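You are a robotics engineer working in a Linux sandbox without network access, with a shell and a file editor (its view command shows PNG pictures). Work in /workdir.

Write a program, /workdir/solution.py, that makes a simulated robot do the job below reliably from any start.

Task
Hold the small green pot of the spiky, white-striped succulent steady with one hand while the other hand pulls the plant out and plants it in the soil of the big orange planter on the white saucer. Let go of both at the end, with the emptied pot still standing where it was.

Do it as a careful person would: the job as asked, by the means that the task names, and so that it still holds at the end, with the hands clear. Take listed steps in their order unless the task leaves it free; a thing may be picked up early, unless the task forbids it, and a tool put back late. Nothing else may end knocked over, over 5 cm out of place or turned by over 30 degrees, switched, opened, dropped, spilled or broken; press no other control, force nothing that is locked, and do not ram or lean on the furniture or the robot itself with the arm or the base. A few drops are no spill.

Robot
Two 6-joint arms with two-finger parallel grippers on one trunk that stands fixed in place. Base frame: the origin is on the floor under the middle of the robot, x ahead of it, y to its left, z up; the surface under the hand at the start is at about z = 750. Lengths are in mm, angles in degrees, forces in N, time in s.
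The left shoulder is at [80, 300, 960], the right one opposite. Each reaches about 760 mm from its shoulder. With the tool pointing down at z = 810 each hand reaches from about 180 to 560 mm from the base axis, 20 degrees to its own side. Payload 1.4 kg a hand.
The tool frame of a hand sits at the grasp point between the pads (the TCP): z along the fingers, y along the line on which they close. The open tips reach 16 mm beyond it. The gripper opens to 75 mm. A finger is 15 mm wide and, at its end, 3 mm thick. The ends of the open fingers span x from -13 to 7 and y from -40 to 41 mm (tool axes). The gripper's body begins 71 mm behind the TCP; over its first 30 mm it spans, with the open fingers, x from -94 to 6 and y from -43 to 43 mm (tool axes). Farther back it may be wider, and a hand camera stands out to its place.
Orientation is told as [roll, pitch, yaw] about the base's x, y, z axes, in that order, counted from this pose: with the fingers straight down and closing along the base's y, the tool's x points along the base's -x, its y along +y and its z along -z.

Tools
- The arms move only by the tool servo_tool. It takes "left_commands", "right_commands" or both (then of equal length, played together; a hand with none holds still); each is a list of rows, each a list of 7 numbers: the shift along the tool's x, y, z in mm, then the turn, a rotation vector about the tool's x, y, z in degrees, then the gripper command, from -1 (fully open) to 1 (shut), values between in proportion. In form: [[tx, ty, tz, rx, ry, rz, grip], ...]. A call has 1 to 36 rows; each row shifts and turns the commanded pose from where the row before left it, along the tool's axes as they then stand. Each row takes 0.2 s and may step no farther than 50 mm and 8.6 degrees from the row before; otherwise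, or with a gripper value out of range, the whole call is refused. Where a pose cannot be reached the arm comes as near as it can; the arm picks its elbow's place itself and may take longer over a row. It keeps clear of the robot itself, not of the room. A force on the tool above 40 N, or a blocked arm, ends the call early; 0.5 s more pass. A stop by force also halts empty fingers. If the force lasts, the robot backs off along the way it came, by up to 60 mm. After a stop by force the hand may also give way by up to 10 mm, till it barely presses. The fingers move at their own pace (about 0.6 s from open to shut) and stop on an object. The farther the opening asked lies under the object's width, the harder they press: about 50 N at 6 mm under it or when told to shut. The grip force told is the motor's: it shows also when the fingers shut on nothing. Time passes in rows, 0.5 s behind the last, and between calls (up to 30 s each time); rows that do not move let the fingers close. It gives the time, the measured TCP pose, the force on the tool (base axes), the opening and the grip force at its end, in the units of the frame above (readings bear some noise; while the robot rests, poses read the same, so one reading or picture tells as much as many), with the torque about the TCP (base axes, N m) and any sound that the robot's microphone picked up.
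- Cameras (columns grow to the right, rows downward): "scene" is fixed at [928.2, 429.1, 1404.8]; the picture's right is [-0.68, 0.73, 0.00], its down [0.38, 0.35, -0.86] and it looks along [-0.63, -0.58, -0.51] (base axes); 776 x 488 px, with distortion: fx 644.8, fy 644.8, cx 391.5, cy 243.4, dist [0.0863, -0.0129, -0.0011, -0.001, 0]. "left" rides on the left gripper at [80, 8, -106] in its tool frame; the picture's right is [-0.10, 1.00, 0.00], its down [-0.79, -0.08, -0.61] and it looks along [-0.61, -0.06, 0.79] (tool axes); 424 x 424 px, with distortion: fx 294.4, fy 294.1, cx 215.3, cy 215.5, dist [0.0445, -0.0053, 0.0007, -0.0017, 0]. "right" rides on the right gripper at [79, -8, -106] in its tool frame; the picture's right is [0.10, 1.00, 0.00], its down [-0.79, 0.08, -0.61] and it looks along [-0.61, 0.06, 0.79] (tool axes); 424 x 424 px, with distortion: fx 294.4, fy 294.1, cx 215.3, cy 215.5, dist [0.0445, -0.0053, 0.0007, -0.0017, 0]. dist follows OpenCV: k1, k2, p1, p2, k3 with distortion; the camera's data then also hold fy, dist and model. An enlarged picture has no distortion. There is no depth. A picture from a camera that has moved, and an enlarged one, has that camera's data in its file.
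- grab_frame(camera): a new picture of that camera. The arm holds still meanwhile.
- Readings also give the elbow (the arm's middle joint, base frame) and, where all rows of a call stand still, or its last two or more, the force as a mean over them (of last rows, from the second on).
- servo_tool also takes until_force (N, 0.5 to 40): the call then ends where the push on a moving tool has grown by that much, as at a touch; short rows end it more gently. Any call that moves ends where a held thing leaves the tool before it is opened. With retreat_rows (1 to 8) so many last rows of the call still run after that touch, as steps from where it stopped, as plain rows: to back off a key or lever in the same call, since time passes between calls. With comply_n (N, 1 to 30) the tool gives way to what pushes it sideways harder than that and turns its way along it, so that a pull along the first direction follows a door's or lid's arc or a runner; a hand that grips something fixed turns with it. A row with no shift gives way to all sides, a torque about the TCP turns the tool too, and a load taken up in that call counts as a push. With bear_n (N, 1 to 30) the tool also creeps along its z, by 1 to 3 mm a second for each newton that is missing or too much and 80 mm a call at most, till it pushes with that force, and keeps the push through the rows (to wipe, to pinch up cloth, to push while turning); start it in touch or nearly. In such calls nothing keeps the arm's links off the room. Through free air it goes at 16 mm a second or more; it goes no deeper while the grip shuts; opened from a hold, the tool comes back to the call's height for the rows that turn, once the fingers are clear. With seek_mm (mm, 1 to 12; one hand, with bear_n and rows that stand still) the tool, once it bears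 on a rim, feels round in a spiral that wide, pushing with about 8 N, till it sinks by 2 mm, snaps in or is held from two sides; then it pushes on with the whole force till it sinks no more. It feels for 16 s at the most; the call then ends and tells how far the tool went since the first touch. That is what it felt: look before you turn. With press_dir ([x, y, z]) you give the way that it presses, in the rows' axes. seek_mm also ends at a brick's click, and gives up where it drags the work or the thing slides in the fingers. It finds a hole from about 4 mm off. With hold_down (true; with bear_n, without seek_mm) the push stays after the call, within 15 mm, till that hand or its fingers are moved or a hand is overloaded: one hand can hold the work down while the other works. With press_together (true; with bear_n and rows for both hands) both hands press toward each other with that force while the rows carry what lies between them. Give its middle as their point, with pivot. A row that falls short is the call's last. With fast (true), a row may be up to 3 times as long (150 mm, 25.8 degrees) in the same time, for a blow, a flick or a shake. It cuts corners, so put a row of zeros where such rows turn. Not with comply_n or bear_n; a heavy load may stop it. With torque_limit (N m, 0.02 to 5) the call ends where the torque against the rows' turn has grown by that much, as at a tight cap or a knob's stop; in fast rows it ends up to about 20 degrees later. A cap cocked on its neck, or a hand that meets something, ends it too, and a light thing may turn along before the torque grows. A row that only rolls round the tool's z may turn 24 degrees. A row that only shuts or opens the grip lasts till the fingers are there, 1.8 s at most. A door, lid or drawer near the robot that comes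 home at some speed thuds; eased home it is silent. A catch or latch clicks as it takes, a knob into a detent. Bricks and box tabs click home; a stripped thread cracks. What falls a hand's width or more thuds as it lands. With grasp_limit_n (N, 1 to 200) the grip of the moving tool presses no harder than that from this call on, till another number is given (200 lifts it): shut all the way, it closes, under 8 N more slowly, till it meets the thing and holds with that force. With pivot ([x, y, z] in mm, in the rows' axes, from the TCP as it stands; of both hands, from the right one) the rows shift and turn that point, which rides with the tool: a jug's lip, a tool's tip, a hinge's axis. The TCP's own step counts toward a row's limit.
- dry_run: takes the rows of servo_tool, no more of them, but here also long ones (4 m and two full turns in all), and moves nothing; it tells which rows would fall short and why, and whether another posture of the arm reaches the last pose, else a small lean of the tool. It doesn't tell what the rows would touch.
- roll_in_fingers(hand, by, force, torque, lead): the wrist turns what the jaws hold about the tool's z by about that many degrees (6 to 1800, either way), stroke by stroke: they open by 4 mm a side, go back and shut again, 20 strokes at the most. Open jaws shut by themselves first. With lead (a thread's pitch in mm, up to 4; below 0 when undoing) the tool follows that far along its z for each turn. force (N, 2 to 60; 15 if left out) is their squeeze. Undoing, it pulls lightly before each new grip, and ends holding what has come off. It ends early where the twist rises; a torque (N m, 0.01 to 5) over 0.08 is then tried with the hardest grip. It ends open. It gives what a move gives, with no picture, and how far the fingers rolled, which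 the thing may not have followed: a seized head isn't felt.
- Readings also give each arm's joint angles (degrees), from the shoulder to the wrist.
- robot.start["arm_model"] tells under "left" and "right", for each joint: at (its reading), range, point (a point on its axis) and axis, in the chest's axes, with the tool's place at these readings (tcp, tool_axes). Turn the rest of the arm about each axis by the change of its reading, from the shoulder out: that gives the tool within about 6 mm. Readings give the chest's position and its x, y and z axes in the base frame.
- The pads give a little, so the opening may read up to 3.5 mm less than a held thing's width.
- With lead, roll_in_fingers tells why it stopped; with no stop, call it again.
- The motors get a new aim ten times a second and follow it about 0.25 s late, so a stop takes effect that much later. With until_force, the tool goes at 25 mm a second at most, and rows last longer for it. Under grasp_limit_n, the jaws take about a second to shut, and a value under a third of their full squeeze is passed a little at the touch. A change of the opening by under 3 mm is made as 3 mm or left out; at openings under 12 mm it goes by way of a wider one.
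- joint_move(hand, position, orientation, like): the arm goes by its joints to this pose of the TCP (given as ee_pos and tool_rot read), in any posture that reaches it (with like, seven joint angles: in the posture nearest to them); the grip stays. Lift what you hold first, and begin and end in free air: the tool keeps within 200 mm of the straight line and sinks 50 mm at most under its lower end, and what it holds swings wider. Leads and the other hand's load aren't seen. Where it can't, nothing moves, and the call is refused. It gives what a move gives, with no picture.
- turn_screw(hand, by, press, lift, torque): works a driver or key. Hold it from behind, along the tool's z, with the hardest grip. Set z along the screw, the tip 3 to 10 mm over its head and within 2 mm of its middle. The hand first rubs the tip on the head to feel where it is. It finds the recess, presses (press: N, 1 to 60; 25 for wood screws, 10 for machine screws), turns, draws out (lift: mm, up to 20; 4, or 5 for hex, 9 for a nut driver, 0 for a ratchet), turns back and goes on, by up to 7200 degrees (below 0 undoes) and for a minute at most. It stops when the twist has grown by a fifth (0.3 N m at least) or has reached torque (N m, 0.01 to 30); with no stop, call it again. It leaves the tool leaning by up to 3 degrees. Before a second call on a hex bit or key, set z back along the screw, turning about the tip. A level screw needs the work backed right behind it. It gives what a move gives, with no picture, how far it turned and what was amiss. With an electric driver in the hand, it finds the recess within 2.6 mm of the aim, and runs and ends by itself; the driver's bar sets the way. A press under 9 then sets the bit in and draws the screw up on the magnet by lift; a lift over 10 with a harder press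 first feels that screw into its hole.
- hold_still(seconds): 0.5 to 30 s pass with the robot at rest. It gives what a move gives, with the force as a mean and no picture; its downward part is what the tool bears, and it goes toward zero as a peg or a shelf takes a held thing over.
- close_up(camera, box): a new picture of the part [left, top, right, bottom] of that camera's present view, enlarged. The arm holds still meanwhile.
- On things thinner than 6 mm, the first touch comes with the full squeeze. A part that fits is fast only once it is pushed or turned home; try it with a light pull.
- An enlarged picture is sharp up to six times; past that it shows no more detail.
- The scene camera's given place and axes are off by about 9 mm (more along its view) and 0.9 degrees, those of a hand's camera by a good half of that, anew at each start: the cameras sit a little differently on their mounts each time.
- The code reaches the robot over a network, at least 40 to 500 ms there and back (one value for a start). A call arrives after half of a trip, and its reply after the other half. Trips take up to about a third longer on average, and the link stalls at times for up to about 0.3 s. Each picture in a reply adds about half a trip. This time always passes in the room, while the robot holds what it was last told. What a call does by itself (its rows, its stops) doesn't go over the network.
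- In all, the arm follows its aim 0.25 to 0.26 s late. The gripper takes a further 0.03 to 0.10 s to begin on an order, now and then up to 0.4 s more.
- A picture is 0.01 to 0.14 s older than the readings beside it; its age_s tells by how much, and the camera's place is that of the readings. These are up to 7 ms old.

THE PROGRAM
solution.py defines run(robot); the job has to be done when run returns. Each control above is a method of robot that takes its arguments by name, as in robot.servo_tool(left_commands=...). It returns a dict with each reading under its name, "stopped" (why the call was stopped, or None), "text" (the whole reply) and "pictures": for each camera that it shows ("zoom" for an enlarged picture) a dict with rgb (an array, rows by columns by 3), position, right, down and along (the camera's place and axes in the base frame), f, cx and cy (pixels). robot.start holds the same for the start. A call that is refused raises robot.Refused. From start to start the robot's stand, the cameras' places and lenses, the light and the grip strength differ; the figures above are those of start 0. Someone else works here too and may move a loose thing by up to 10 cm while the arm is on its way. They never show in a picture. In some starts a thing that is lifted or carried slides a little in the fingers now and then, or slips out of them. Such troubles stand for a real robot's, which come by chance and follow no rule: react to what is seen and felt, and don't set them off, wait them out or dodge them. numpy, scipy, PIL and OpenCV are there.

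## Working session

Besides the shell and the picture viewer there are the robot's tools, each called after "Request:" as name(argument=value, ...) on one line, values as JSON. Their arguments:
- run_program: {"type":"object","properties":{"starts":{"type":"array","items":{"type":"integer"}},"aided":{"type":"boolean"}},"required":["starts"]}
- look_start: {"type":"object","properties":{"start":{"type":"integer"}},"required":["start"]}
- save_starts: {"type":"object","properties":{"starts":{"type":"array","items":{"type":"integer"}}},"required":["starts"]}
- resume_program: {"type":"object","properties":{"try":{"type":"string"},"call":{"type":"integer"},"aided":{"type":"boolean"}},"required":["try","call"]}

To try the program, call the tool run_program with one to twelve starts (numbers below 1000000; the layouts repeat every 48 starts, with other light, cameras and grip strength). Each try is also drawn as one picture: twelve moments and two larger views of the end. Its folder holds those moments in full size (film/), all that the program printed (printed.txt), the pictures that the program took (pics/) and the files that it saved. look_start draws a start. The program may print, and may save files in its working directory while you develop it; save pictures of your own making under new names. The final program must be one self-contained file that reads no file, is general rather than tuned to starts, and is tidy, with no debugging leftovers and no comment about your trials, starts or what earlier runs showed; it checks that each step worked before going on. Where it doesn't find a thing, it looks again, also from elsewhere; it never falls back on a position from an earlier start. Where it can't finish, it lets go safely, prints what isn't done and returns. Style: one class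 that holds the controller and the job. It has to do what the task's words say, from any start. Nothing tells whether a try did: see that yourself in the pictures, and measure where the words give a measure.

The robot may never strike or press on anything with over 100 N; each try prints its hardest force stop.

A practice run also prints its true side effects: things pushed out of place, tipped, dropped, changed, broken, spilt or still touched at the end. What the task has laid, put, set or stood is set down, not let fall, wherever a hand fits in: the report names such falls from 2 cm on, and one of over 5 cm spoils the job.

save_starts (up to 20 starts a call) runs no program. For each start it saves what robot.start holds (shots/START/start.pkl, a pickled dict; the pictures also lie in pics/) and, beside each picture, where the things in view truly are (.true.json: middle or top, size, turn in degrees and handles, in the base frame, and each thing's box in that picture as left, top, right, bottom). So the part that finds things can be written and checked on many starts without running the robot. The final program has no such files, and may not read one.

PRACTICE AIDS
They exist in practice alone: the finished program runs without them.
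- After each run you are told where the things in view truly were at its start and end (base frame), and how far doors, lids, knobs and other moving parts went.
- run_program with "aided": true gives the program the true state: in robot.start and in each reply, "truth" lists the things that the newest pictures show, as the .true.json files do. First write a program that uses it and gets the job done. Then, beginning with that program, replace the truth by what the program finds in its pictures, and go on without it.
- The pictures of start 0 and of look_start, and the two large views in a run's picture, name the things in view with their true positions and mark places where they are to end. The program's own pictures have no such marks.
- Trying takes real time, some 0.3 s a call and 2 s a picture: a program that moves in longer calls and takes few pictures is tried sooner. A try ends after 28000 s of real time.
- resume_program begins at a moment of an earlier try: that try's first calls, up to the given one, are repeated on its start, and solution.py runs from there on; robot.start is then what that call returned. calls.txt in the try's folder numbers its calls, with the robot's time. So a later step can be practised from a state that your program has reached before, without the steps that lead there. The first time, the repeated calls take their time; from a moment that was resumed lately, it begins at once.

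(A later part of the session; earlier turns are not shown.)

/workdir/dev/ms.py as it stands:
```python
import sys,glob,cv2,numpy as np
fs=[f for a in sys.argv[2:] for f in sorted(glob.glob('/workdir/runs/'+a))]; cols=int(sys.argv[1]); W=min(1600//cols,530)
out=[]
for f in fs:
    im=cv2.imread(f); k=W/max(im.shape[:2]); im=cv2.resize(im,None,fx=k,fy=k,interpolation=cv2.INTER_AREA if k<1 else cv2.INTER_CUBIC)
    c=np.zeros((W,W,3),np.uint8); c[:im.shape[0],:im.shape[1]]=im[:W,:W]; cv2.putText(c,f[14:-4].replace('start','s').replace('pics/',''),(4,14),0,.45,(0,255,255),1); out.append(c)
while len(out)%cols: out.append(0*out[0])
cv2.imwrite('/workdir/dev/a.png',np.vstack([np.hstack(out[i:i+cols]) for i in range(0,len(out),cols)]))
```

Request:
run_program(starts=[101,202,303,404,505,606,707,808,909,1010,1111,1212])

```text
start 101: the program ran to its end; ended at 152 s after 95 calls; force stops 0; side effects: none; picture: runs/061_start101/film.png
truly, at the start (base frame, mm): zebra haworthia nursery pot middle [560.0, 100.0, 779.0], turned -90.0 degrees; zebra haworthia middle [560.0, 98.0, 806.0], turned -90.0 degrees; terracotta-coloured planter middle [565.0, -149.0, 815.0], turned -90.0 degrees; jade crassula middle [522.0, -101.0, 841.0], turned -90.0 degrees; white saucer middle [560.0, -150.0, 761.0], turned -90.0 degrees; metal scoop middle [745.0, 300.0, 771.0], turned 82.0 degrees; spoon middle [822.0, 300.0, 759.0], turned -84.0 degrees
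truly, at the end (base frame, mm): zebra haworthia nursery pot middle [565.0, 95.0, 779.0], turned -91.0 degrees; zebra haworthia middle [582.0, -168.0, 852.0], turned -66.0 degrees; jade crassula middle [522.0, -100.0, 841.0], turned -92.0 degrees; terracotta-coloured planter middle [565.0, -149.0, 815.0], turned -90.0 degrees; white saucer middle [560.0, -150.0, 761.0], turned -90.0 degrees; metal scoop middle [745.0, 300.0, 771.0], turned 82.0 degrees; green echeveria middle [855.0, -181.0, 801.0], turned -89.0 degrees; green echeveria nursery pot middle [859.0, -179.0, 779.0], turned -89.0 degrees; spoon middle [822.0, 300.0, 759.0], turned -84.0 degrees
truly, parts that move: plant mister trigger turns from 0 (shut) to 20 (open) degrees: -0 at the start, -0 to -0 on the way, -0 at the end
The succulent stands in the planter and its empty pot where it was.

start 202: the program ran to its end; ended at 172 s after 119 calls; force stops 0; side effects: none; picture: runs/061_start202/film.png
truly, at the start (base frame, mm): zebra haworthia nursery pot middle [510.0, 100.0, 779.0], turned -90.0 degrees; zebra haworthia middle [510.0, 98.0, 806.0], turned -90.0 degrees; terracotta-coloured planter middle [515.0, -149.0, 815.0], turned -90.0 degrees; jade crassula middle [472.0, -101.0, 841.0], turned -90.0 degrees; white saucer middle [510.0, -150.0, 761.0], turned -90.0 degrees; metal scoop middle [695.0, 300.0, 771.0], turned 82.0 degrees; dusty empty nursery pot middle [734.0, -408.0, 773.0], turned -82.0 degrees; spoon middle [772.0, 300.0, 759.0], turned -84.0 degrees; empty nursery pot middle [766.0, -495.0, 779.0], turned -63.0 degrees; green echeveria middle [805.0, -181.0, 801.0], turned -89.0 degrees; green echeveria nursery pot middle [809.0, -179.0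, 779.0], turned -89.0 degrees; watering jug middle [735.0, 585.0, 822.0], turned 110.0 degrees
truly, at the end (base frame, mm): zebra haworthia nursery pot middle [516.0, 99.0, 779.0], turned -90.0 degrees; zebra haworthia middle [538.0, -168.0, 856.0], turned -73.0 degrees; jade crassula middle [472.0, -101.0, 841.0], turned -91.0 degrees; terracotta-coloured planter middle [515.0, -150.0, 815.0], turned -90.0 degrees; white saucer middle [510.0, -150.0, 761.0], turned -90.0 degrees; metal scoop middle [695.0, 300.0, 771.0], turned 82.0 degrees; dusty empty nursery pot middle [734.0, -408.0, 773.0], turned -82.0 degrees; spoon middle [772.0, 300.0, 759.0], turned -84.0 degrees; green echeveria middle [805.0, -181.0, 801.0], turned -89.0 degrees; green echeveria nursery pot middle [809.0, -179.0, 779.0], turned -89.0 degrees; watering jug middle [735.0, 585.0, 822.0], turned 110.0 degrees; potting mix tub middle [775.0, 85.0, 785.0], turned -90.0 degrees; plant mister trigger middle [865.0, 361.0, 930.0], turned to -0.0 degrees (shut 0.0, open 20.0); empty nursery pot middle [766.0, -495.0, 779.0], turned -63.0 degrees
truly, parts that move: plant mister trigger turns from 0 (shut) to 20 (open) degrees: -0 at the start, -0 to -0 on the way, -0 at the end
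Trying again: the move was stopped in row 4 (right hand): the held thing left the tool.
The succulent stands in the planter and its empty pot where it was.

start 303: the program ran to its end; ended at 163 s after 101 calls; force stops 0; side effects: none; picture: runs/061_start303/film.png
truly, at the start (base frame, mm): zebra haworthia nursery pot middle [610.0, 100.0, 779.0], turned -90.0 degrees; zebra haworthia middle [610.0, 98.0, 806.0], turned -90.0 degrees; jade crassula middle [572.0, -101.0, 841.0], turned -90.0 degrees; terracotta-coloured planter middle [615.0, -149.0, 815.0], turned -90.0 degrees; white saucer middle [610.0, -150.0, 761.0], turned -90.0 degrees; metal scoop middle [795.0, 300.0, 771.0], turned 82.0 degrees
truly, at the end (base frame, mm): zebra haworthia nursery pot middle [613.0, 98.0, 779.0], turned -87.0 degrees; zebra haworthia middle [630.0, -166.0, 851.0], turned -68.0 degrees; jade crassula middle [572.0, -100.0, 841.0], turned -92.0 degrees; terracotta-coloured planter middle [615.0, -149.0, 815.0], turned -90.0 degrees; white saucer middle [610.0, -150.0, 761.0], turned -90.0 degrees; metal scoop middle [795.0, 300.0, 771.0], turned 82.0 degrees; dusty empty nursery pot middle [834.0, -408.0, 773.0], turned -82.0 degrees; green echeveria middle [905.0, -181.0, 801.0], turned -89.0 degrees; green echeveria nursery pot middle [909.0, -179.0, 779.0], turned -89.0 degrees
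truly, parts that move: plant mister trigger turns from 0 (shut) to 20 (open) degrees: -0 at the start, -0 to -0 on the way, -0 at the end
The succulent stands in the planter and its empty pot where it was.

start 404: the program ran to its end; ended at 164 s after 97 calls; force stops 0; side effects: none; picture: runs/061_start404/film.png
truly, at the start (base frame, mm): zebra haworthia nursery pot middle [510.0, 150.0, 779.0], turned -90.0 degrees; zebra haworthia middle [510.0, 148.0, 806.0], turned -90.0 degrees; terracotta-coloured planter middle [515.0, -99.0, 815.0], turned -90.0 degrees; white saucer middle [510.0, -100.0, 761.0], turned -90.0 degrees; jade crassula middle [472.0, -51.0, 841.0], turned -90.0 degrees; metal scoop middle [695.0, 350.0, 771.0], turned 82.0 degrees; dusty empty nursery pot middle [734.0, -358.0, 773.0], turned -82.0 degrees; spoon middle [772.0, 350.0, 759.0], turned -84.0 degrees; empty nursery pot middle [766.0, -445.0, 779.0], turned -63.0 degrees; potting mix tub middle [775.0, 135.0, 785.0], turned -90.0 degrees
truly, at the end (base frame, mm): zebra haworthia nursery pot middle [513.0, 148.0, 779.0], turned -90.0 degrees; zebra haworthia middle [527.0, -115.0, 852.0], turned -67.0 degrees; jade crassula middle [471.0, -50.0, 841.0], turned -92.0 degrees; terracotta-coloured planter middle [514.0, -99.0, 815.0], turned -90.0 degrees; white saucer middle [510.0, -100.0, 761.0], turned -90.0 degrees; metal scoop middle [695.0, 350.0, 771.0], turned 82.0 degrees; spoon middle [772.0, 350.0, 759.0], turned -84.0 degrees; green echeveria middle [805.0, -131.0, 801.0], turned -89.0 degrees; potting mix tub middle [775.0, 135.0, 785.0], turned -90.0 degrees; green echeveria nursery pot middle [809.0, -129.0, 779.0], turned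 -89.0 degrees; plant mister trigger middle [865.0, 411.0, 930.0], turned to -0.0 degrees (shut 0.0, open 20.0)
truly, parts that move: plant mister trigger turns from 0 (shut) to 20 (open) degrees: -0 at the start, -0 to -0 on the way, -0 at the end
The succulent stands in the planter and its empty pot where it was.

start 505: the program ran to its end; ended at 205 s after 123 calls; force stops 0; side effects: none; picture: runs/061_start505/film.png
truly, at the start (base frame, mm): zebra haworthia nursery pot middle [610.0, 150.0, 779.0], turned -90.0 degrees; zebra haworthia middle [610.0, 148.0, 806.0], turned -90.0 degrees; terracotta-coloured planter middle [615.0, -99.0, 815.0], turned -90.0 degrees; jade crassula middle [572.0, -51.0, 841.0], turned -90.0 degrees; white saucer middle [610.0, -100.0, 761.0], turned -90.0 degrees; metal scoop middle [795.0, 350.0, 771.0], turned 82.0 degrees
truly, at the end (base frame, mm): zebra haworthia nursery pot middle [615.0, 149.0, 779.0], turned -87.0 degrees; zebra haworthia middle [627.0, -111.0, 853.0], turned -74.0 degrees; jade crassula middle [571.0, -50.0, 841.0], turned -91.0 degrees; terracotta-coloured planter middle [614.0, -98.0, 815.0], turned -90.0 degrees; white saucer middle [610.0, -100.0, 761.0], turned -90.0 degrees; green echeveria middle [905.0, -131.0, 801.0], turned -89.0 degrees; green echeveria nursery pot middle [909.0, -129.0, 779.0], turned -89.0 degrees
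truly, parts that move: plant mister trigger turns from 0 (shut) to 20 (open) degrees: -0 at the start, -0 to -0 on the way, -0 at the end
Trying again: the cameras don't agree on the planter's place.
The succulent stands in the planter and its empty pot where it was.

start 606: the program ran to its end; ended at 166 s after 107 calls; force stops 0; side effects: none; picture: runs/061_start606/film.png
truly, at the start (base frame, mm): zebra haworthia nursery pot middle [610.0, 150.0, 779.0], turned -90.0 degrees; zebra haworthia middle [610.0, 148.0, 806.0], turned -90.0 degrees; terracotta-coloured planter middle [615.0, -99.0, 815.0], turned -90.0 degrees; jade crassula middle [572.0, -51.0, 841.0], turned -90.0 degrees; white saucer middle [610.0, -100.0, 761.0], turned -90.0 degrees; metal scoop middle [795.0, 350.0, 771.0], turned 82.0 degrees
truly, at the end (base frame, mm): zebra haworthia nursery pot middle [613.0, 149.0, 779.0], turned -88.0 degrees; zebra haworthia middle [631.0, -117.0, 853.0], turned -71.0 degrees; jade crassula middle [573.0, -50.0, 841.0], turned -92.0 degrees; terracotta-coloured planter middle [615.0, -100.0, 815.0], turned -91.0 degrees; white saucer middle [610.0, -100.0, 761.0], turned -90.0 degrees; metal scoop middle [795.0, 350.0, 771.0], turned 82.0 degrees; green echeveria middle [905.0, -131.0, 801.0], turned -89.0 degrees; green echeveria nursery pot middle [909.0, -129.0, 779.0], turned -89.0 degrees
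truly, parts that move: plant mister trigger turns from 0 (shut) to 20 (open) degrees: -0 at the start, -0 to -0 on the way, -0 at the end
The succulent stands in the planter and its empty pot where it was.

start 707: the program ran to its end; ended at 173 s after 111 calls; force stops 0; side effects: none; picture: runs/061_start707/film.png
truly, at the start (base frame, mm): zebra haworthia nursery pot middle [610.0, 100.0, 779.0], turned -90.0 degrees; zebra haworthia middle [610.0, 98.0, 806.0], turned -90.0 degrees; jade crassula middle [572.0, -101.0, 841.0], turned -90.0 degrees; terracotta-coloured planter middle [615.0, -149.0, 815.0], turned -90.0 degrees; white saucer middle [610.0, -150.0, 761.0], turned -90.0 degrees; metal scoop middle [795.0, 300.0, 771.0], turned 82.0 degrees
truly, at the end (base frame, mm): zebra haworthia nursery pot middle [612.0, 96.0, 779.0], turned -87.0 degrees; zebra haworthia middle [650.0, -169.0, 851.0], turned -77.0 degrees; jade crassula middle [576.0, -115.0, 841.0], turned -75.0 degrees; terracotta-coloured planter middle [630.0, -151.0, 815.0], turned -76.0 degrees; white saucer middle [619.0, -153.0, 761.0], turned -83.0 degrees; green echeveria middle [905.0, -181.0, 801.0], turned -89.0 degrees; green echeveria nursery pot middle [909.0, -179.0, 779.0], turned -89.0 degrees
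truly, parts that move: plant mister trigger turns from 0 (shut) to 20 (open) degrees: -0 at the start, -0 to -0 on the way, -0 at the end
The succulent stands in the planter and its empty pot where it was.

start 808: the program ran to its end; ended at 150 s after 96 calls; force stops 0; side effects: none; picture: runs/061_start808/film.png
truly, at the start (base frame, mm): zebra haworthia nursery pot middle [560.0, 100.0, 779.0], turned -90.0 degrees; zebra haworthia middle [560.0, 98.0, 806.0], turned -90.0 degrees; terracotta-coloured planter middle [565.0, -149.0, 815.0], turned -90.0 degrees; jade crassula middle [522.0, -101.0, 841.0], turned -90.0 degrees; white saucer middle [560.0, -150.0, 761.0], turned -90.0 degrees; metal scoop middle [745.0, 300.0, 771.0], turned 82.0 degrees; dusty empty nursery pot middle [784.0, -408.0, 773.0], turned -82.0 degrees; spoon middle [822.0, 300.0, 759.0], turned -84.0 degrees
truly, at the end (base frame, mm): zebra haworthia nursery pot middle [562.0, 97.0, 779.0], turned -90.0 degrees; zebra haworthia middle [584.0, -165.0, 852.0], turned -63.0 degrees; jade crassula middle [522.0, -100.0, 841.0], turned -92.0 degrees; terracotta-coloured planter middle [564.0, -149.0, 815.0], turned -90.0 degrees; white saucer middle [560.0, -150.0, 761.0], turned -90.0 degrees; metal scoop middle [745.0, 300.0, 771.0], turned 82.0 degrees; dusty empty nursery pot middle [784.0, -408.0, 773.0], turned -82.0 degrees; green echeveria middle [855.0, -181.0, 801.0], turned -89.0 degrees; green echeveria nursery pot middle [859.0, -179.0, 779.0], turned -89.0 degrees; spoon middle [822.0, 300.0, 759.0], turned -84.0 degrees; empty nursery pot middle [816.0, -495.0, 779.0], turned -63.0 degrees
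truly, parts that move: plant mister trigger turns from 0 (shut) to 20 (open) degrees: -0 at the start, -0 to -0 on the way, -0 at the end
The succulent stands in the planter and its empty pot where it was.

start 909: the program ran to its end; ended at 152 s after 99 calls; force stops 0; side effects: none; picture: runs/061_start909/film.png
truly, at the start (base frame, mm): zebra haworthia nursery pot middle [560.0, 100.0, 779.0], turned -90.0 degrees; zebra haworthia middle [560.0, 98.0, 806.0], turned -90.0 degrees; terracotta-coloured planter middle [565.0, -149.0, 815.0], turned -90.0 degrees; jade crassula middle [522.0, -101.0, 841.0], turned -90.0 degrees; white saucer middle [560.0, -150.0, 761.0], turned -90.0 degrees; metal scoop middle [745.0, 300.0, 771.0], turned 82.0 degrees; dusty empty nursery pot middle [784.0, -408.0, 773.0], turned -82.0 degrees; spoon middle [822.0, 300.0, 759.0], turned -84.0 degrees
truly, at the end (base frame, mm): zebra haworthia nursery pot middle [562.0, 98.0, 779.0], turned -90.0 degrees; zebra haworthia middle [578.0, -165.0, 854.0], turned -73.0 degrees; jade crassula middle [519.0, -98.0, 841.0], turned -91.0 degrees; terracotta-coloured planter middle [562.0, -147.0, 815.0], turned -89.0 degrees; white saucer middle [560.0, -150.0, 761.0], turned -90.0 degrees; metal scoop middle [745.0, 300.0, 771.0], turned 82.0 degrees; dusty empty nursery pot middle [784.0, -408.0, 773.0], turned -82.0 degrees; green echeveria middle [855.0, -181.0, 801.0], turned -89.0 degrees; green echeveria nursery pot middle [859.0, -179.0, 779.0], turned -89.0 degrees; spoon middle [822.0, 300.0, 759.0], turned -84.0 degrees
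truly, parts that move: plant mister trigger turns from 0 (shut) to 20 (open) degrees: -0 at the start, -0 to -0 on the way, -0 at the end
The succulent stands in the planter and its empty pot where it was.

start 1010: the program ran to its end; ended at 153 s after 94 calls; force stops 0; side effects: none; picture: runs/061_start1010/film.png
truly, at the start (base frame, mm): zebra haworthia nursery pot middle [510.0, 150.0, 779.0], turned -90.0 degrees; zebra haworthia middle [510.0, 148.0, 806.0], turned -90.0 degrees; terracotta-coloured planter middle [515.0, -99.0, 815.0], turned -90.0 degrees; white saucer middle [510.0, -100.0, 761.0], turned -90.0 degrees; jade crassula middle [472.0, -51.0, 841.0], turned -90.0 degrees; metal scoop middle [695.0, 350.0, 771.0], turned 82.0 degrees; dusty empty nursery pot middle [734.0, -358.0, 773.0], turned -82.0 degrees; spoon middle [772.0, 350.0, 759.0], turned -84.0 degrees; empty nursery pot middle [766.0, -445.0, 779.0], turned -63.0 degrees; potting mix tub middle [775.0, 135.0, 785.0], turned -90.0 degrees
truly, at the end (base frame, mm): zebra haworthia nursery pot middle [507.0, 146.0, 779.0], turned -87.0 degrees; zebra haworthia middle [532.0, -116.0, 852.0], turned -58.0 degrees; jade crassula middle [471.0, -50.0, 842.0], turned -92.0 degrees; terracotta-coloured planter middle [514.0, -99.0, 815.0], turned -90.0 degrees; white saucer middle [510.0, -100.0, 761.0], turned -90.0 degrees; metal scoop middle [695.0, 350.0, 771.0], turned 82.0 degrees; spoon middle [772.0, 350.0, 759.0], turned -84.0 degrees; dusty empty nursery pot middle [734.0, -358.0, 773.0], turned -82.0 degrees; green echeveria middle [805.0, -131.0, 801.0], turned -89.0 degrees; potting mix tub middle [775.0, 135.0, 785.0], turned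 -90.0 degrees; green echeveria nursery pot middle [809.0, -129.0, 779.0], turned -89.0 degrees; plant mister trigger middle [865.0, 411.0, 930.0], turned to -0.0 degrees (shut 0.0, open 20.0); empty nursery pot middle [766.0, -445.0, 779.0], turned -63.0 degrees; blue echeveria middle [871.0, -132.0, 800.0], turned -92.0 degrees
truly, parts that move: plant mister trigger turns from 0 (shut) to 20 (open) degrees: -0 at the start, -0 to -0 on the way, -0 at the end
The succulent stands in the planter and its empty pot where it was.

start 1111: the program ran to its end; ended at 365 s after 157 calls; force stops 0; side effects: saucer was pushed out of place; planter was pushed out of place; picture: runs/061_start1111/film.png
truly, at the start (base frame, mm): zebra haworthia nursery pot middle [610.0, 150.0, 779.0], turned -90.0 degrees; zebra haworthia middle [610.0, 148.0, 806.0], turned -90.0 degrees; terracotta-coloured planter middle [615.0, -99.0, 815.0], turned -90.0 degrees; jade crassula middle [572.0, -51.0, 841.0], turned -90.0 degrees; white saucer middle [610.0, -100.0, 761.0], turned -90.0 degrees; metal scoop middle [795.0, 350.0, 771.0], turned 82.0 degrees
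truly, at the end (base frame, mm): zebra haworthia nursery pot middle [612.0, 146.0, 779.0], turned -88.0 degrees; zebra haworthia middle [710.0, -145.0, 855.0], turned -71.0 degrees; jade crassula middle [629.0, -113.0, 841.0], turned -53.0 degrees; terracotta-coloured planter middle [692.0, -128.0, 815.0], turned -58.0 degrees; white saucer middle [685.0, -117.0, 761.0], turned 1.0 degrees; green echeveria middle [906.0, -130.0, 801.0], turned -89.0 degrees; metal scoop middle [795.0, 350.0, 771.0], turned 82.0 degrees; green echeveria nursery pot middle [909.0, -128.0, 779.0], turned -89.0 degrees; blue echeveria middle [972.0, -131.0, 800.0], turned -92.0 degrees
truly, parts that move: plant mister trigger turns from 0 (shut) to 20 (open) degrees: -0 at the start, -0 to -0 on the way, -0 at the end
Trying again: the left camera doesn't see the fingertips.
Trying again: the root ball doesn't go all the way into the soil.
Trying again: the move was stopped in row 7 (right hand): the arm was blocked.
The succulent stands in the planter and its empty pot where it was.

start 1212: the program ran to its end; ended at 140 s after 92 calls; force stops 0; side effects: none; picture: runs/061_start1212/film.png
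truly, at the start (base frame, mm): zebra haworthia nursery pot middle [510.0, 50.0, 779.0], turned -90.0 degrees; zebra haworthia middle [510.0, 48.0, 806.0], turned -90.0 degrees; terracotta-coloured planter middle [515.0, -199.0, 815.0], turned -90.0 degrees; jade crassula middle [472.0, -151.0, 841.0], turned -90.0 degrees; white saucer middle [510.0, -200.0, 761.0], turned -90.0 degrees; metal scoop middle [695.0, 250.0, 771.0], turned 82.0 degrees; spoon middle [772.0, 250.0, 759.0], turned -84.0 degrees; watering jug middle [735.0, 535.0, 822.0], turned 110.0 degrees
truly, at the end (base frame, mm): zebra haworthia nursery pot middle [513.0, 47.0, 779.0], turned -89.0 degrees; zebra haworthia middle [530.0, -223.0, 853.0], turned -67.0 degrees; jade crassula middle [472.0, -151.0, 841.0], turned -90.0 degrees; terracotta-coloured planter middle [515.0, -200.0, 815.0], turned -90.0 degrees; white saucer middle [510.0, -200.0, 761.0], turned -90.0 degrees; metal scoop middle [695.0, 250.0, 771.0], turned 82.0 degrees; spoon middle [772.0, 250.0, 759.0], turned -84.0 degrees; watering jug middle [735.0, 535.0, 822.0], turned 110.0 degrees; green echeveria middle [805.0, -231.0, 801.0], turned -89.0 degrees; green echeveria nursery pot middle [809.0, -229.0, 779.0], turned -89.0 degrees; plant mister trigger middle [865.0, 311.0, 930.0], turned to -0.0 degrees (shut 0.0, open 20.0)
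truly, parts that move: plant mister trigger turns from 0 (shut) to 20 (open) degrees: -0 at the start, -0 to -0 on the way, -0 at the end
The succulent stands in the planter and its empty pot where it was.
```

View /workdir/runs/061_start1111/film.png

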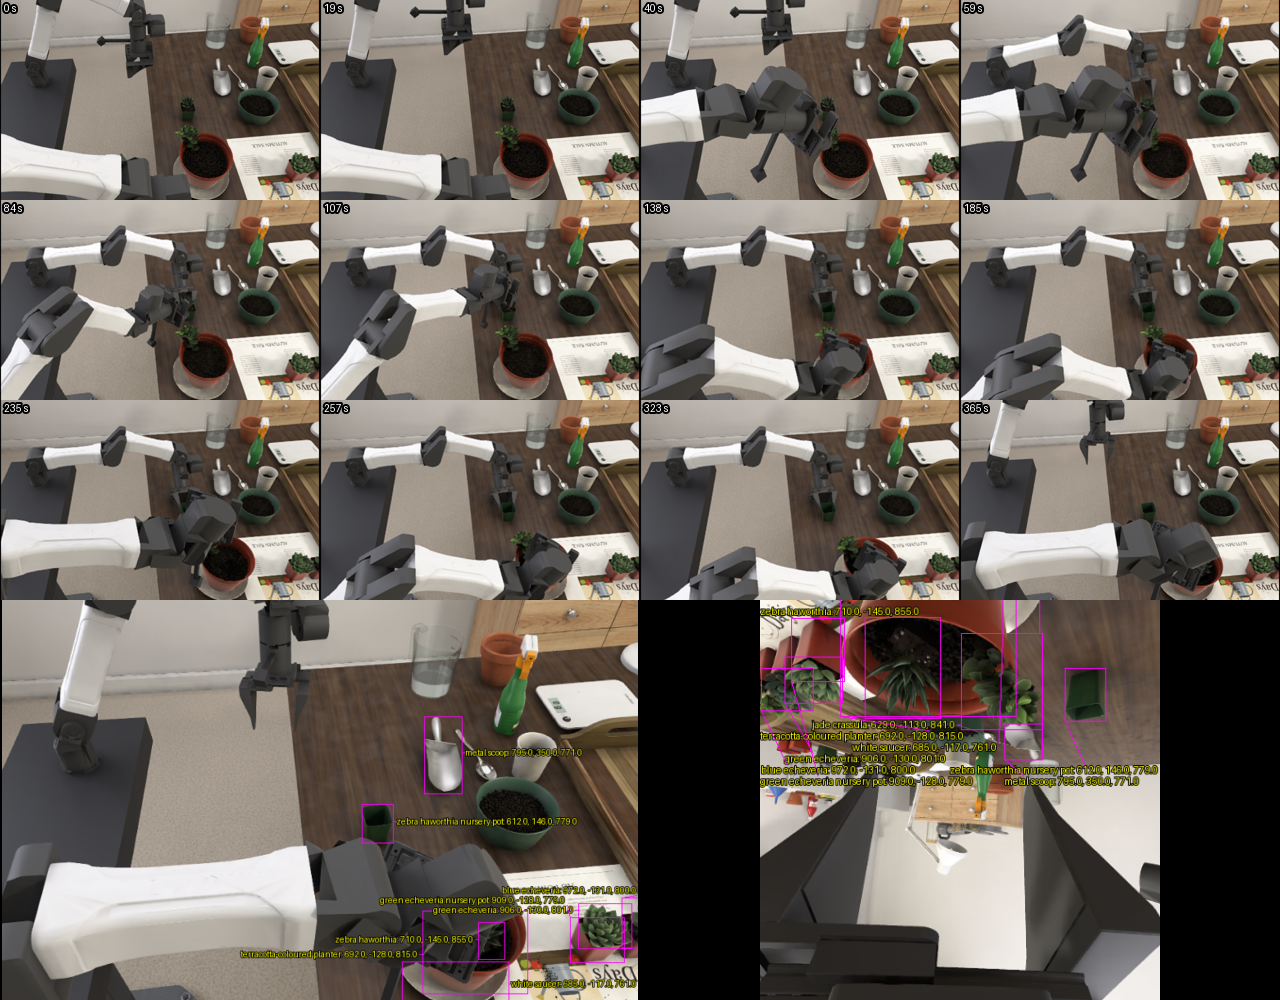

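```bash
cd /workdir; cat > solution.py <<'E'
import sys; sys.path.insert(0,'/workdir/dev')
from wrap import run
E
```

```text
(no output)
```

Request:
run_program(starts=[1111,707,505], aided=true)

```text
start 1111: the program ran to its end; ended at 306 s after 135 calls; force stops 0; side effects: saucer was pushed out of place; picture: runs/062_start1111/film.png
truly, at the start (base frame, mm): zebra haworthia nursery pot middle [610.0, 150.0, 779.0], turned -90.0 degrees; zebra haworthia middle [610.0, 148.0, 806.0], turned -90.0 degrees; terracotta-coloured planter middle [615.0, -99.0, 815.0], turned -90.0 degrees; jade crassula middle [572.0, -51.0, 841.0], turned -90.0 degrees; white saucer middle [610.0, -100.0, 761.0], turned -90.0 degrees; metal scoop middle [795.0, 350.0, 771.0], turned 82.0 degrees
truly, at the end (base frame, mm): zebra haworthia nursery pot middle [611.0, 146.0, 779.0], turned -89.0 degrees; zebra haworthia middle [713.0, -99.0, 843.0], turned -90.0 degrees; jade crassula middle [631.0, -61.0, 846.0], turned -57.0 degrees; terracotta-coloured planter middle [684.0, -97.0, 815.0], turned -85.0 degrees; white saucer middle [681.0, -97.0, 761.0], turned -59.0 degrees; green echeveria middle [906.0, -131.0, 801.0], turned -88.0 degrees; green echeveria nursery pot middle [909.0, -129.0, 779.0], turned -88.0 degrees
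truly, parts that move: plant mister trigger turns from 0 (shut) to 20 (open) degrees: -0 at the start, -0 to -0 on the way, -0 at the end
Trying again: the move was stopped in row 7 (right hand): the arm was blocked.
The succulent stands in the planter and its empty pot where it was.

start 707: the program ran to its end; ended at 229 s after 141 calls; force stops 0; side effects: none; picture: runs/062_start707/film.png
truly, at the start (base frame, mm): zebra haworthia nursery pot middle [610.0, 100.0, 779.0], turned -90.0 degrees; zebra haworthia middle [610.0, 98.0, 806.0], turned -90.0 degrees; jade crassula middle [572.0, -101.0, 841.0], turned -90.0 degrees; terracotta-coloured planter middle [615.0, -149.0, 815.0], turned -90.0 degrees; white saucer middle [610.0, -150.0, 761.0], turned -90.0 degrees; metal scoop middle [795.0, 300.0, 771.0], turned 82.0 degrees
truly, at the end (base frame, mm): zebra haworthia nursery pot middle [620.0, 101.0, 779.0], turned -87.0 degrees; zebra haworthia middle [642.0, -167.0, 856.0], turned -76.0 degrees; jade crassula middle [573.0, -102.0, 841.0], turned -89.0 degrees; terracotta-coloured planter middle [618.0, -149.0, 815.0], turned -88.0 degrees; white saucer middle [610.0, -150.0, 761.0], turned -90.0 degrees; green echeveria middle [905.0, -181.0, 801.0], turned -89.0 degrees; green echeveria nursery pot middle [909.0, -179.0, 779.0], turned -89.0 degrees
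truly, parts that move: plant mister trigger turns from 0 (shut) to 20 (open) degrees: -0 at the start, -0 to -0 on the way, -0 at the end
Trying again: the move was stopped in row 4 (right hand): the held thing left the tool.
The succulent stands in the planter and its empty pot where it was.

start 505: the program ran to its end; ended at 209 s after 113 calls; force stops 0; side effects: none; picture: runs/062_start505/film.png
truly, at the start (base frame, mm): zebra haworthia nursery pot middle [610.0, 150.0, 779.0], turned -90.0 degrees; zebra haworthia middle [610.0, 148.0, 806.0], turned -90.0 degrees; terracotta-coloured planter middle [615.0, -99.0, 815.0], turned -90.0 degrees; jade crassula middle [572.0, -51.0, 841.0], turned -90.0 degrees; white saucer middle [610.0, -100.0, 761.0], turned -90.0 degrees; metal scoop middle [795.0, 350.0, 771.0], turned 82.0 degrees
truly, at the end (base frame, mm): zebra haworthia nursery pot middle [613.0, 148.0, 779.0], turned -87.0 degrees; zebra haworthia middle [659.0, -94.0, 853.0], turned -84.0 degrees; jade crassula middle [593.0, -32.0, 842.0], turned -100.0 degrees; terracotta-coloured planter middle [629.0, -86.0, 815.0], turned -98.0 degrees; white saucer middle [618.0, -93.0, 761.0], turned -92.0 degrees; green echeveria middle [905.0, -131.0, 801.0], turned -89.0 degrees; green echeveria nursery pot middle [909.0, -129.0, 779.0], turned -89.0 degrees
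truly, parts that move: plant mister trigger turns from 0 (shut) to 20 (open) degrees: -0 at the start, -0 to -0 on the way, -0 at the end
The succulent stands in the planter and its empty pot where it was.
```

```bash
cd /workdir; ls runs | tail -20; cat dev/sm.sh dev/pm.sh dev/rl.sh; cat dev/ps.py
```

```text
059_start3
059_start4
060_start1
060_start2
060_start38
061_start101
061_start1010
061_start1111
061_start1212
061_start202
061_start303
061_start404
061_start505
061_start606
061_start707
061_start808
061_start909
062_start1111
062_start505
062_start707
#!/bin/bash
for d in "$@"; do echo "$(basename $d): $(grep -E '\] (hold_pot|shut_on|check_hold|plant|regroup|put_down|end) |RAISED|STOPPED' $d/log.txt | sed -E 's/.*\] ([a-z_]+) RAISED ([A-Za-z]+\([^)]*\)).*/\1 \2;/; s/.*STOPPED (.{50}).*/STOP \1;/; s/.*\] ([a-z_]+) (-> None ([0-9.]+) ([0-9]*))?.*pot \[[^]]*\] y[-0-9]+ (t[0-9]+) .*\| plant \[[^]]*\] y[-0-9]+ (t[0-9]+) (z[0-9]+) \| jade \[[^]]*\] y[-0-9]+ (t[0-9]+).*/\1 \3 \4 \6 \7 p\5 j\8;/; s/ [pj]t[0-2]\b//g' | tr '\n' ' ' | sed -E 's/  +/ /g')"; done
#!/bin/bash
# moves of the planting
d=/workdir/runs/$1; a=$(grep -m1 'carry' $d/log.txt | sed -E 's/.*#([0-9]+)\].*/\1/'); b=$(grep -E '\] (release_plant|end) ' $d/log.txt | head -1 | sed -E 's/.*#([0-9]+)\].*/\1/')
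awk -v a=${a:-0} -v b=$b '{n=$2; gsub(/[#\]]/,"",n); if(n+0>a+1 && n+0<=b-2) print}' $d/moves.txt | sed -E 's/^\[[0-9]+ //; s/ q \[[^]]*\]//; s/\| pot [^|]*//; s/\| jade.*planter (\[[^]]*\]).*/ P\1/; s/  +/ /g; s/, / /g; s/\[ /[/g; s/ \]/]/g; s/\| plant//'
#!/bin/bash
d=$(ls -d /workdir/runs/${1:-0}* | tail -1); echo $d
grep -v -e '  fit ' -e ' jaws ' -e ' measure .*lean' -e ' spot ' $d/log.txt | sed -E 's/ -> None//; s/pot \[[^]]*\] y[-0-9]+ (t[0-9]+) z[0-9]+ \| /p\1 /; s/\| jade \[[^]]*\] y[-0-9]+ (t[0-9]+).*/j\1/; s/ [pj]t[0-2]\b//g; s/, / /g; s/  +/ /g; s/\[ /[/g' | cut -c1-190
cd /workdir; python3 dev/ms.py 5 "$(basename $d)/r*.png" 2>/dev/null
"""planting summary: tilt by round, shift of the plant in the hand (forward, side, up)"""
import sys,glob,re,numpy as np,os
def vec(s): return np.array([float(x) for x in s.replace(',',' ').split()])
for d in [d for a in sys.argv[1:] for d in sorted(glob.glob('/workdir/runs/'+a))]:
    rows=[]
    for l in open(d+'/moves.txt'):
        m=re.search(r'\] r (\d+) p \[([^\]]*)\] c-p \[([^\]]*)\].* w ([\d.]+) .*\| plant \[([^\]]*)\] y(\S+) t(\d+) z(\d+).*planter \[([^\]]*)\]',l)
        if m: rows.append((int(m[1]),vec(m[2]),vec(m[3]),float(m[4]),vec(m[5]),int(m[7]),int(m[8]),vec(m[9])))
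    ins=[i for i,r in enumerate(rows) if r[3]<68 and r[6]<862 and np.hypot(*(r[4]-r[7])[:2])<60]
    if not ins: continue
    a=[i for i in ins if rows[i][6]>=838]; a=a[-1] if a else ins[0]; b=ins[-1]
    h=np.radians(58); sh=(rows[b][4]-rows[b][1])-(rows[a][4]-rows[a][1])
    print(os.path.basename(d).replace('start','s'),'t',*[rows[i][5] for i in range(a,b)],'| end t%d z%d'%rows[-1][5:7],'zmin',min(rows[i][6] for i in ins),
      'f/s/u %+.0f %+.0f %+.0f'%(sh[0]*np.cos(h)+sh[1]*np.sin(h),-sh[0]*np.sin(h)+sh[1]*np.cos(h),sh[2]),'w %.1f>%.1f'%(rows[a][3],rows[b][3]),'dz %.0f'%(rows[a][1][2]-rows[a][6]),'off',(rows[a][4]-rows[a][7])[:2].astype(int),(rows[-1][4]-rows[-1][7])[:2].astype(int),'P',(rows[-1][7]-rows[a][7])[:2].astype(int))
```

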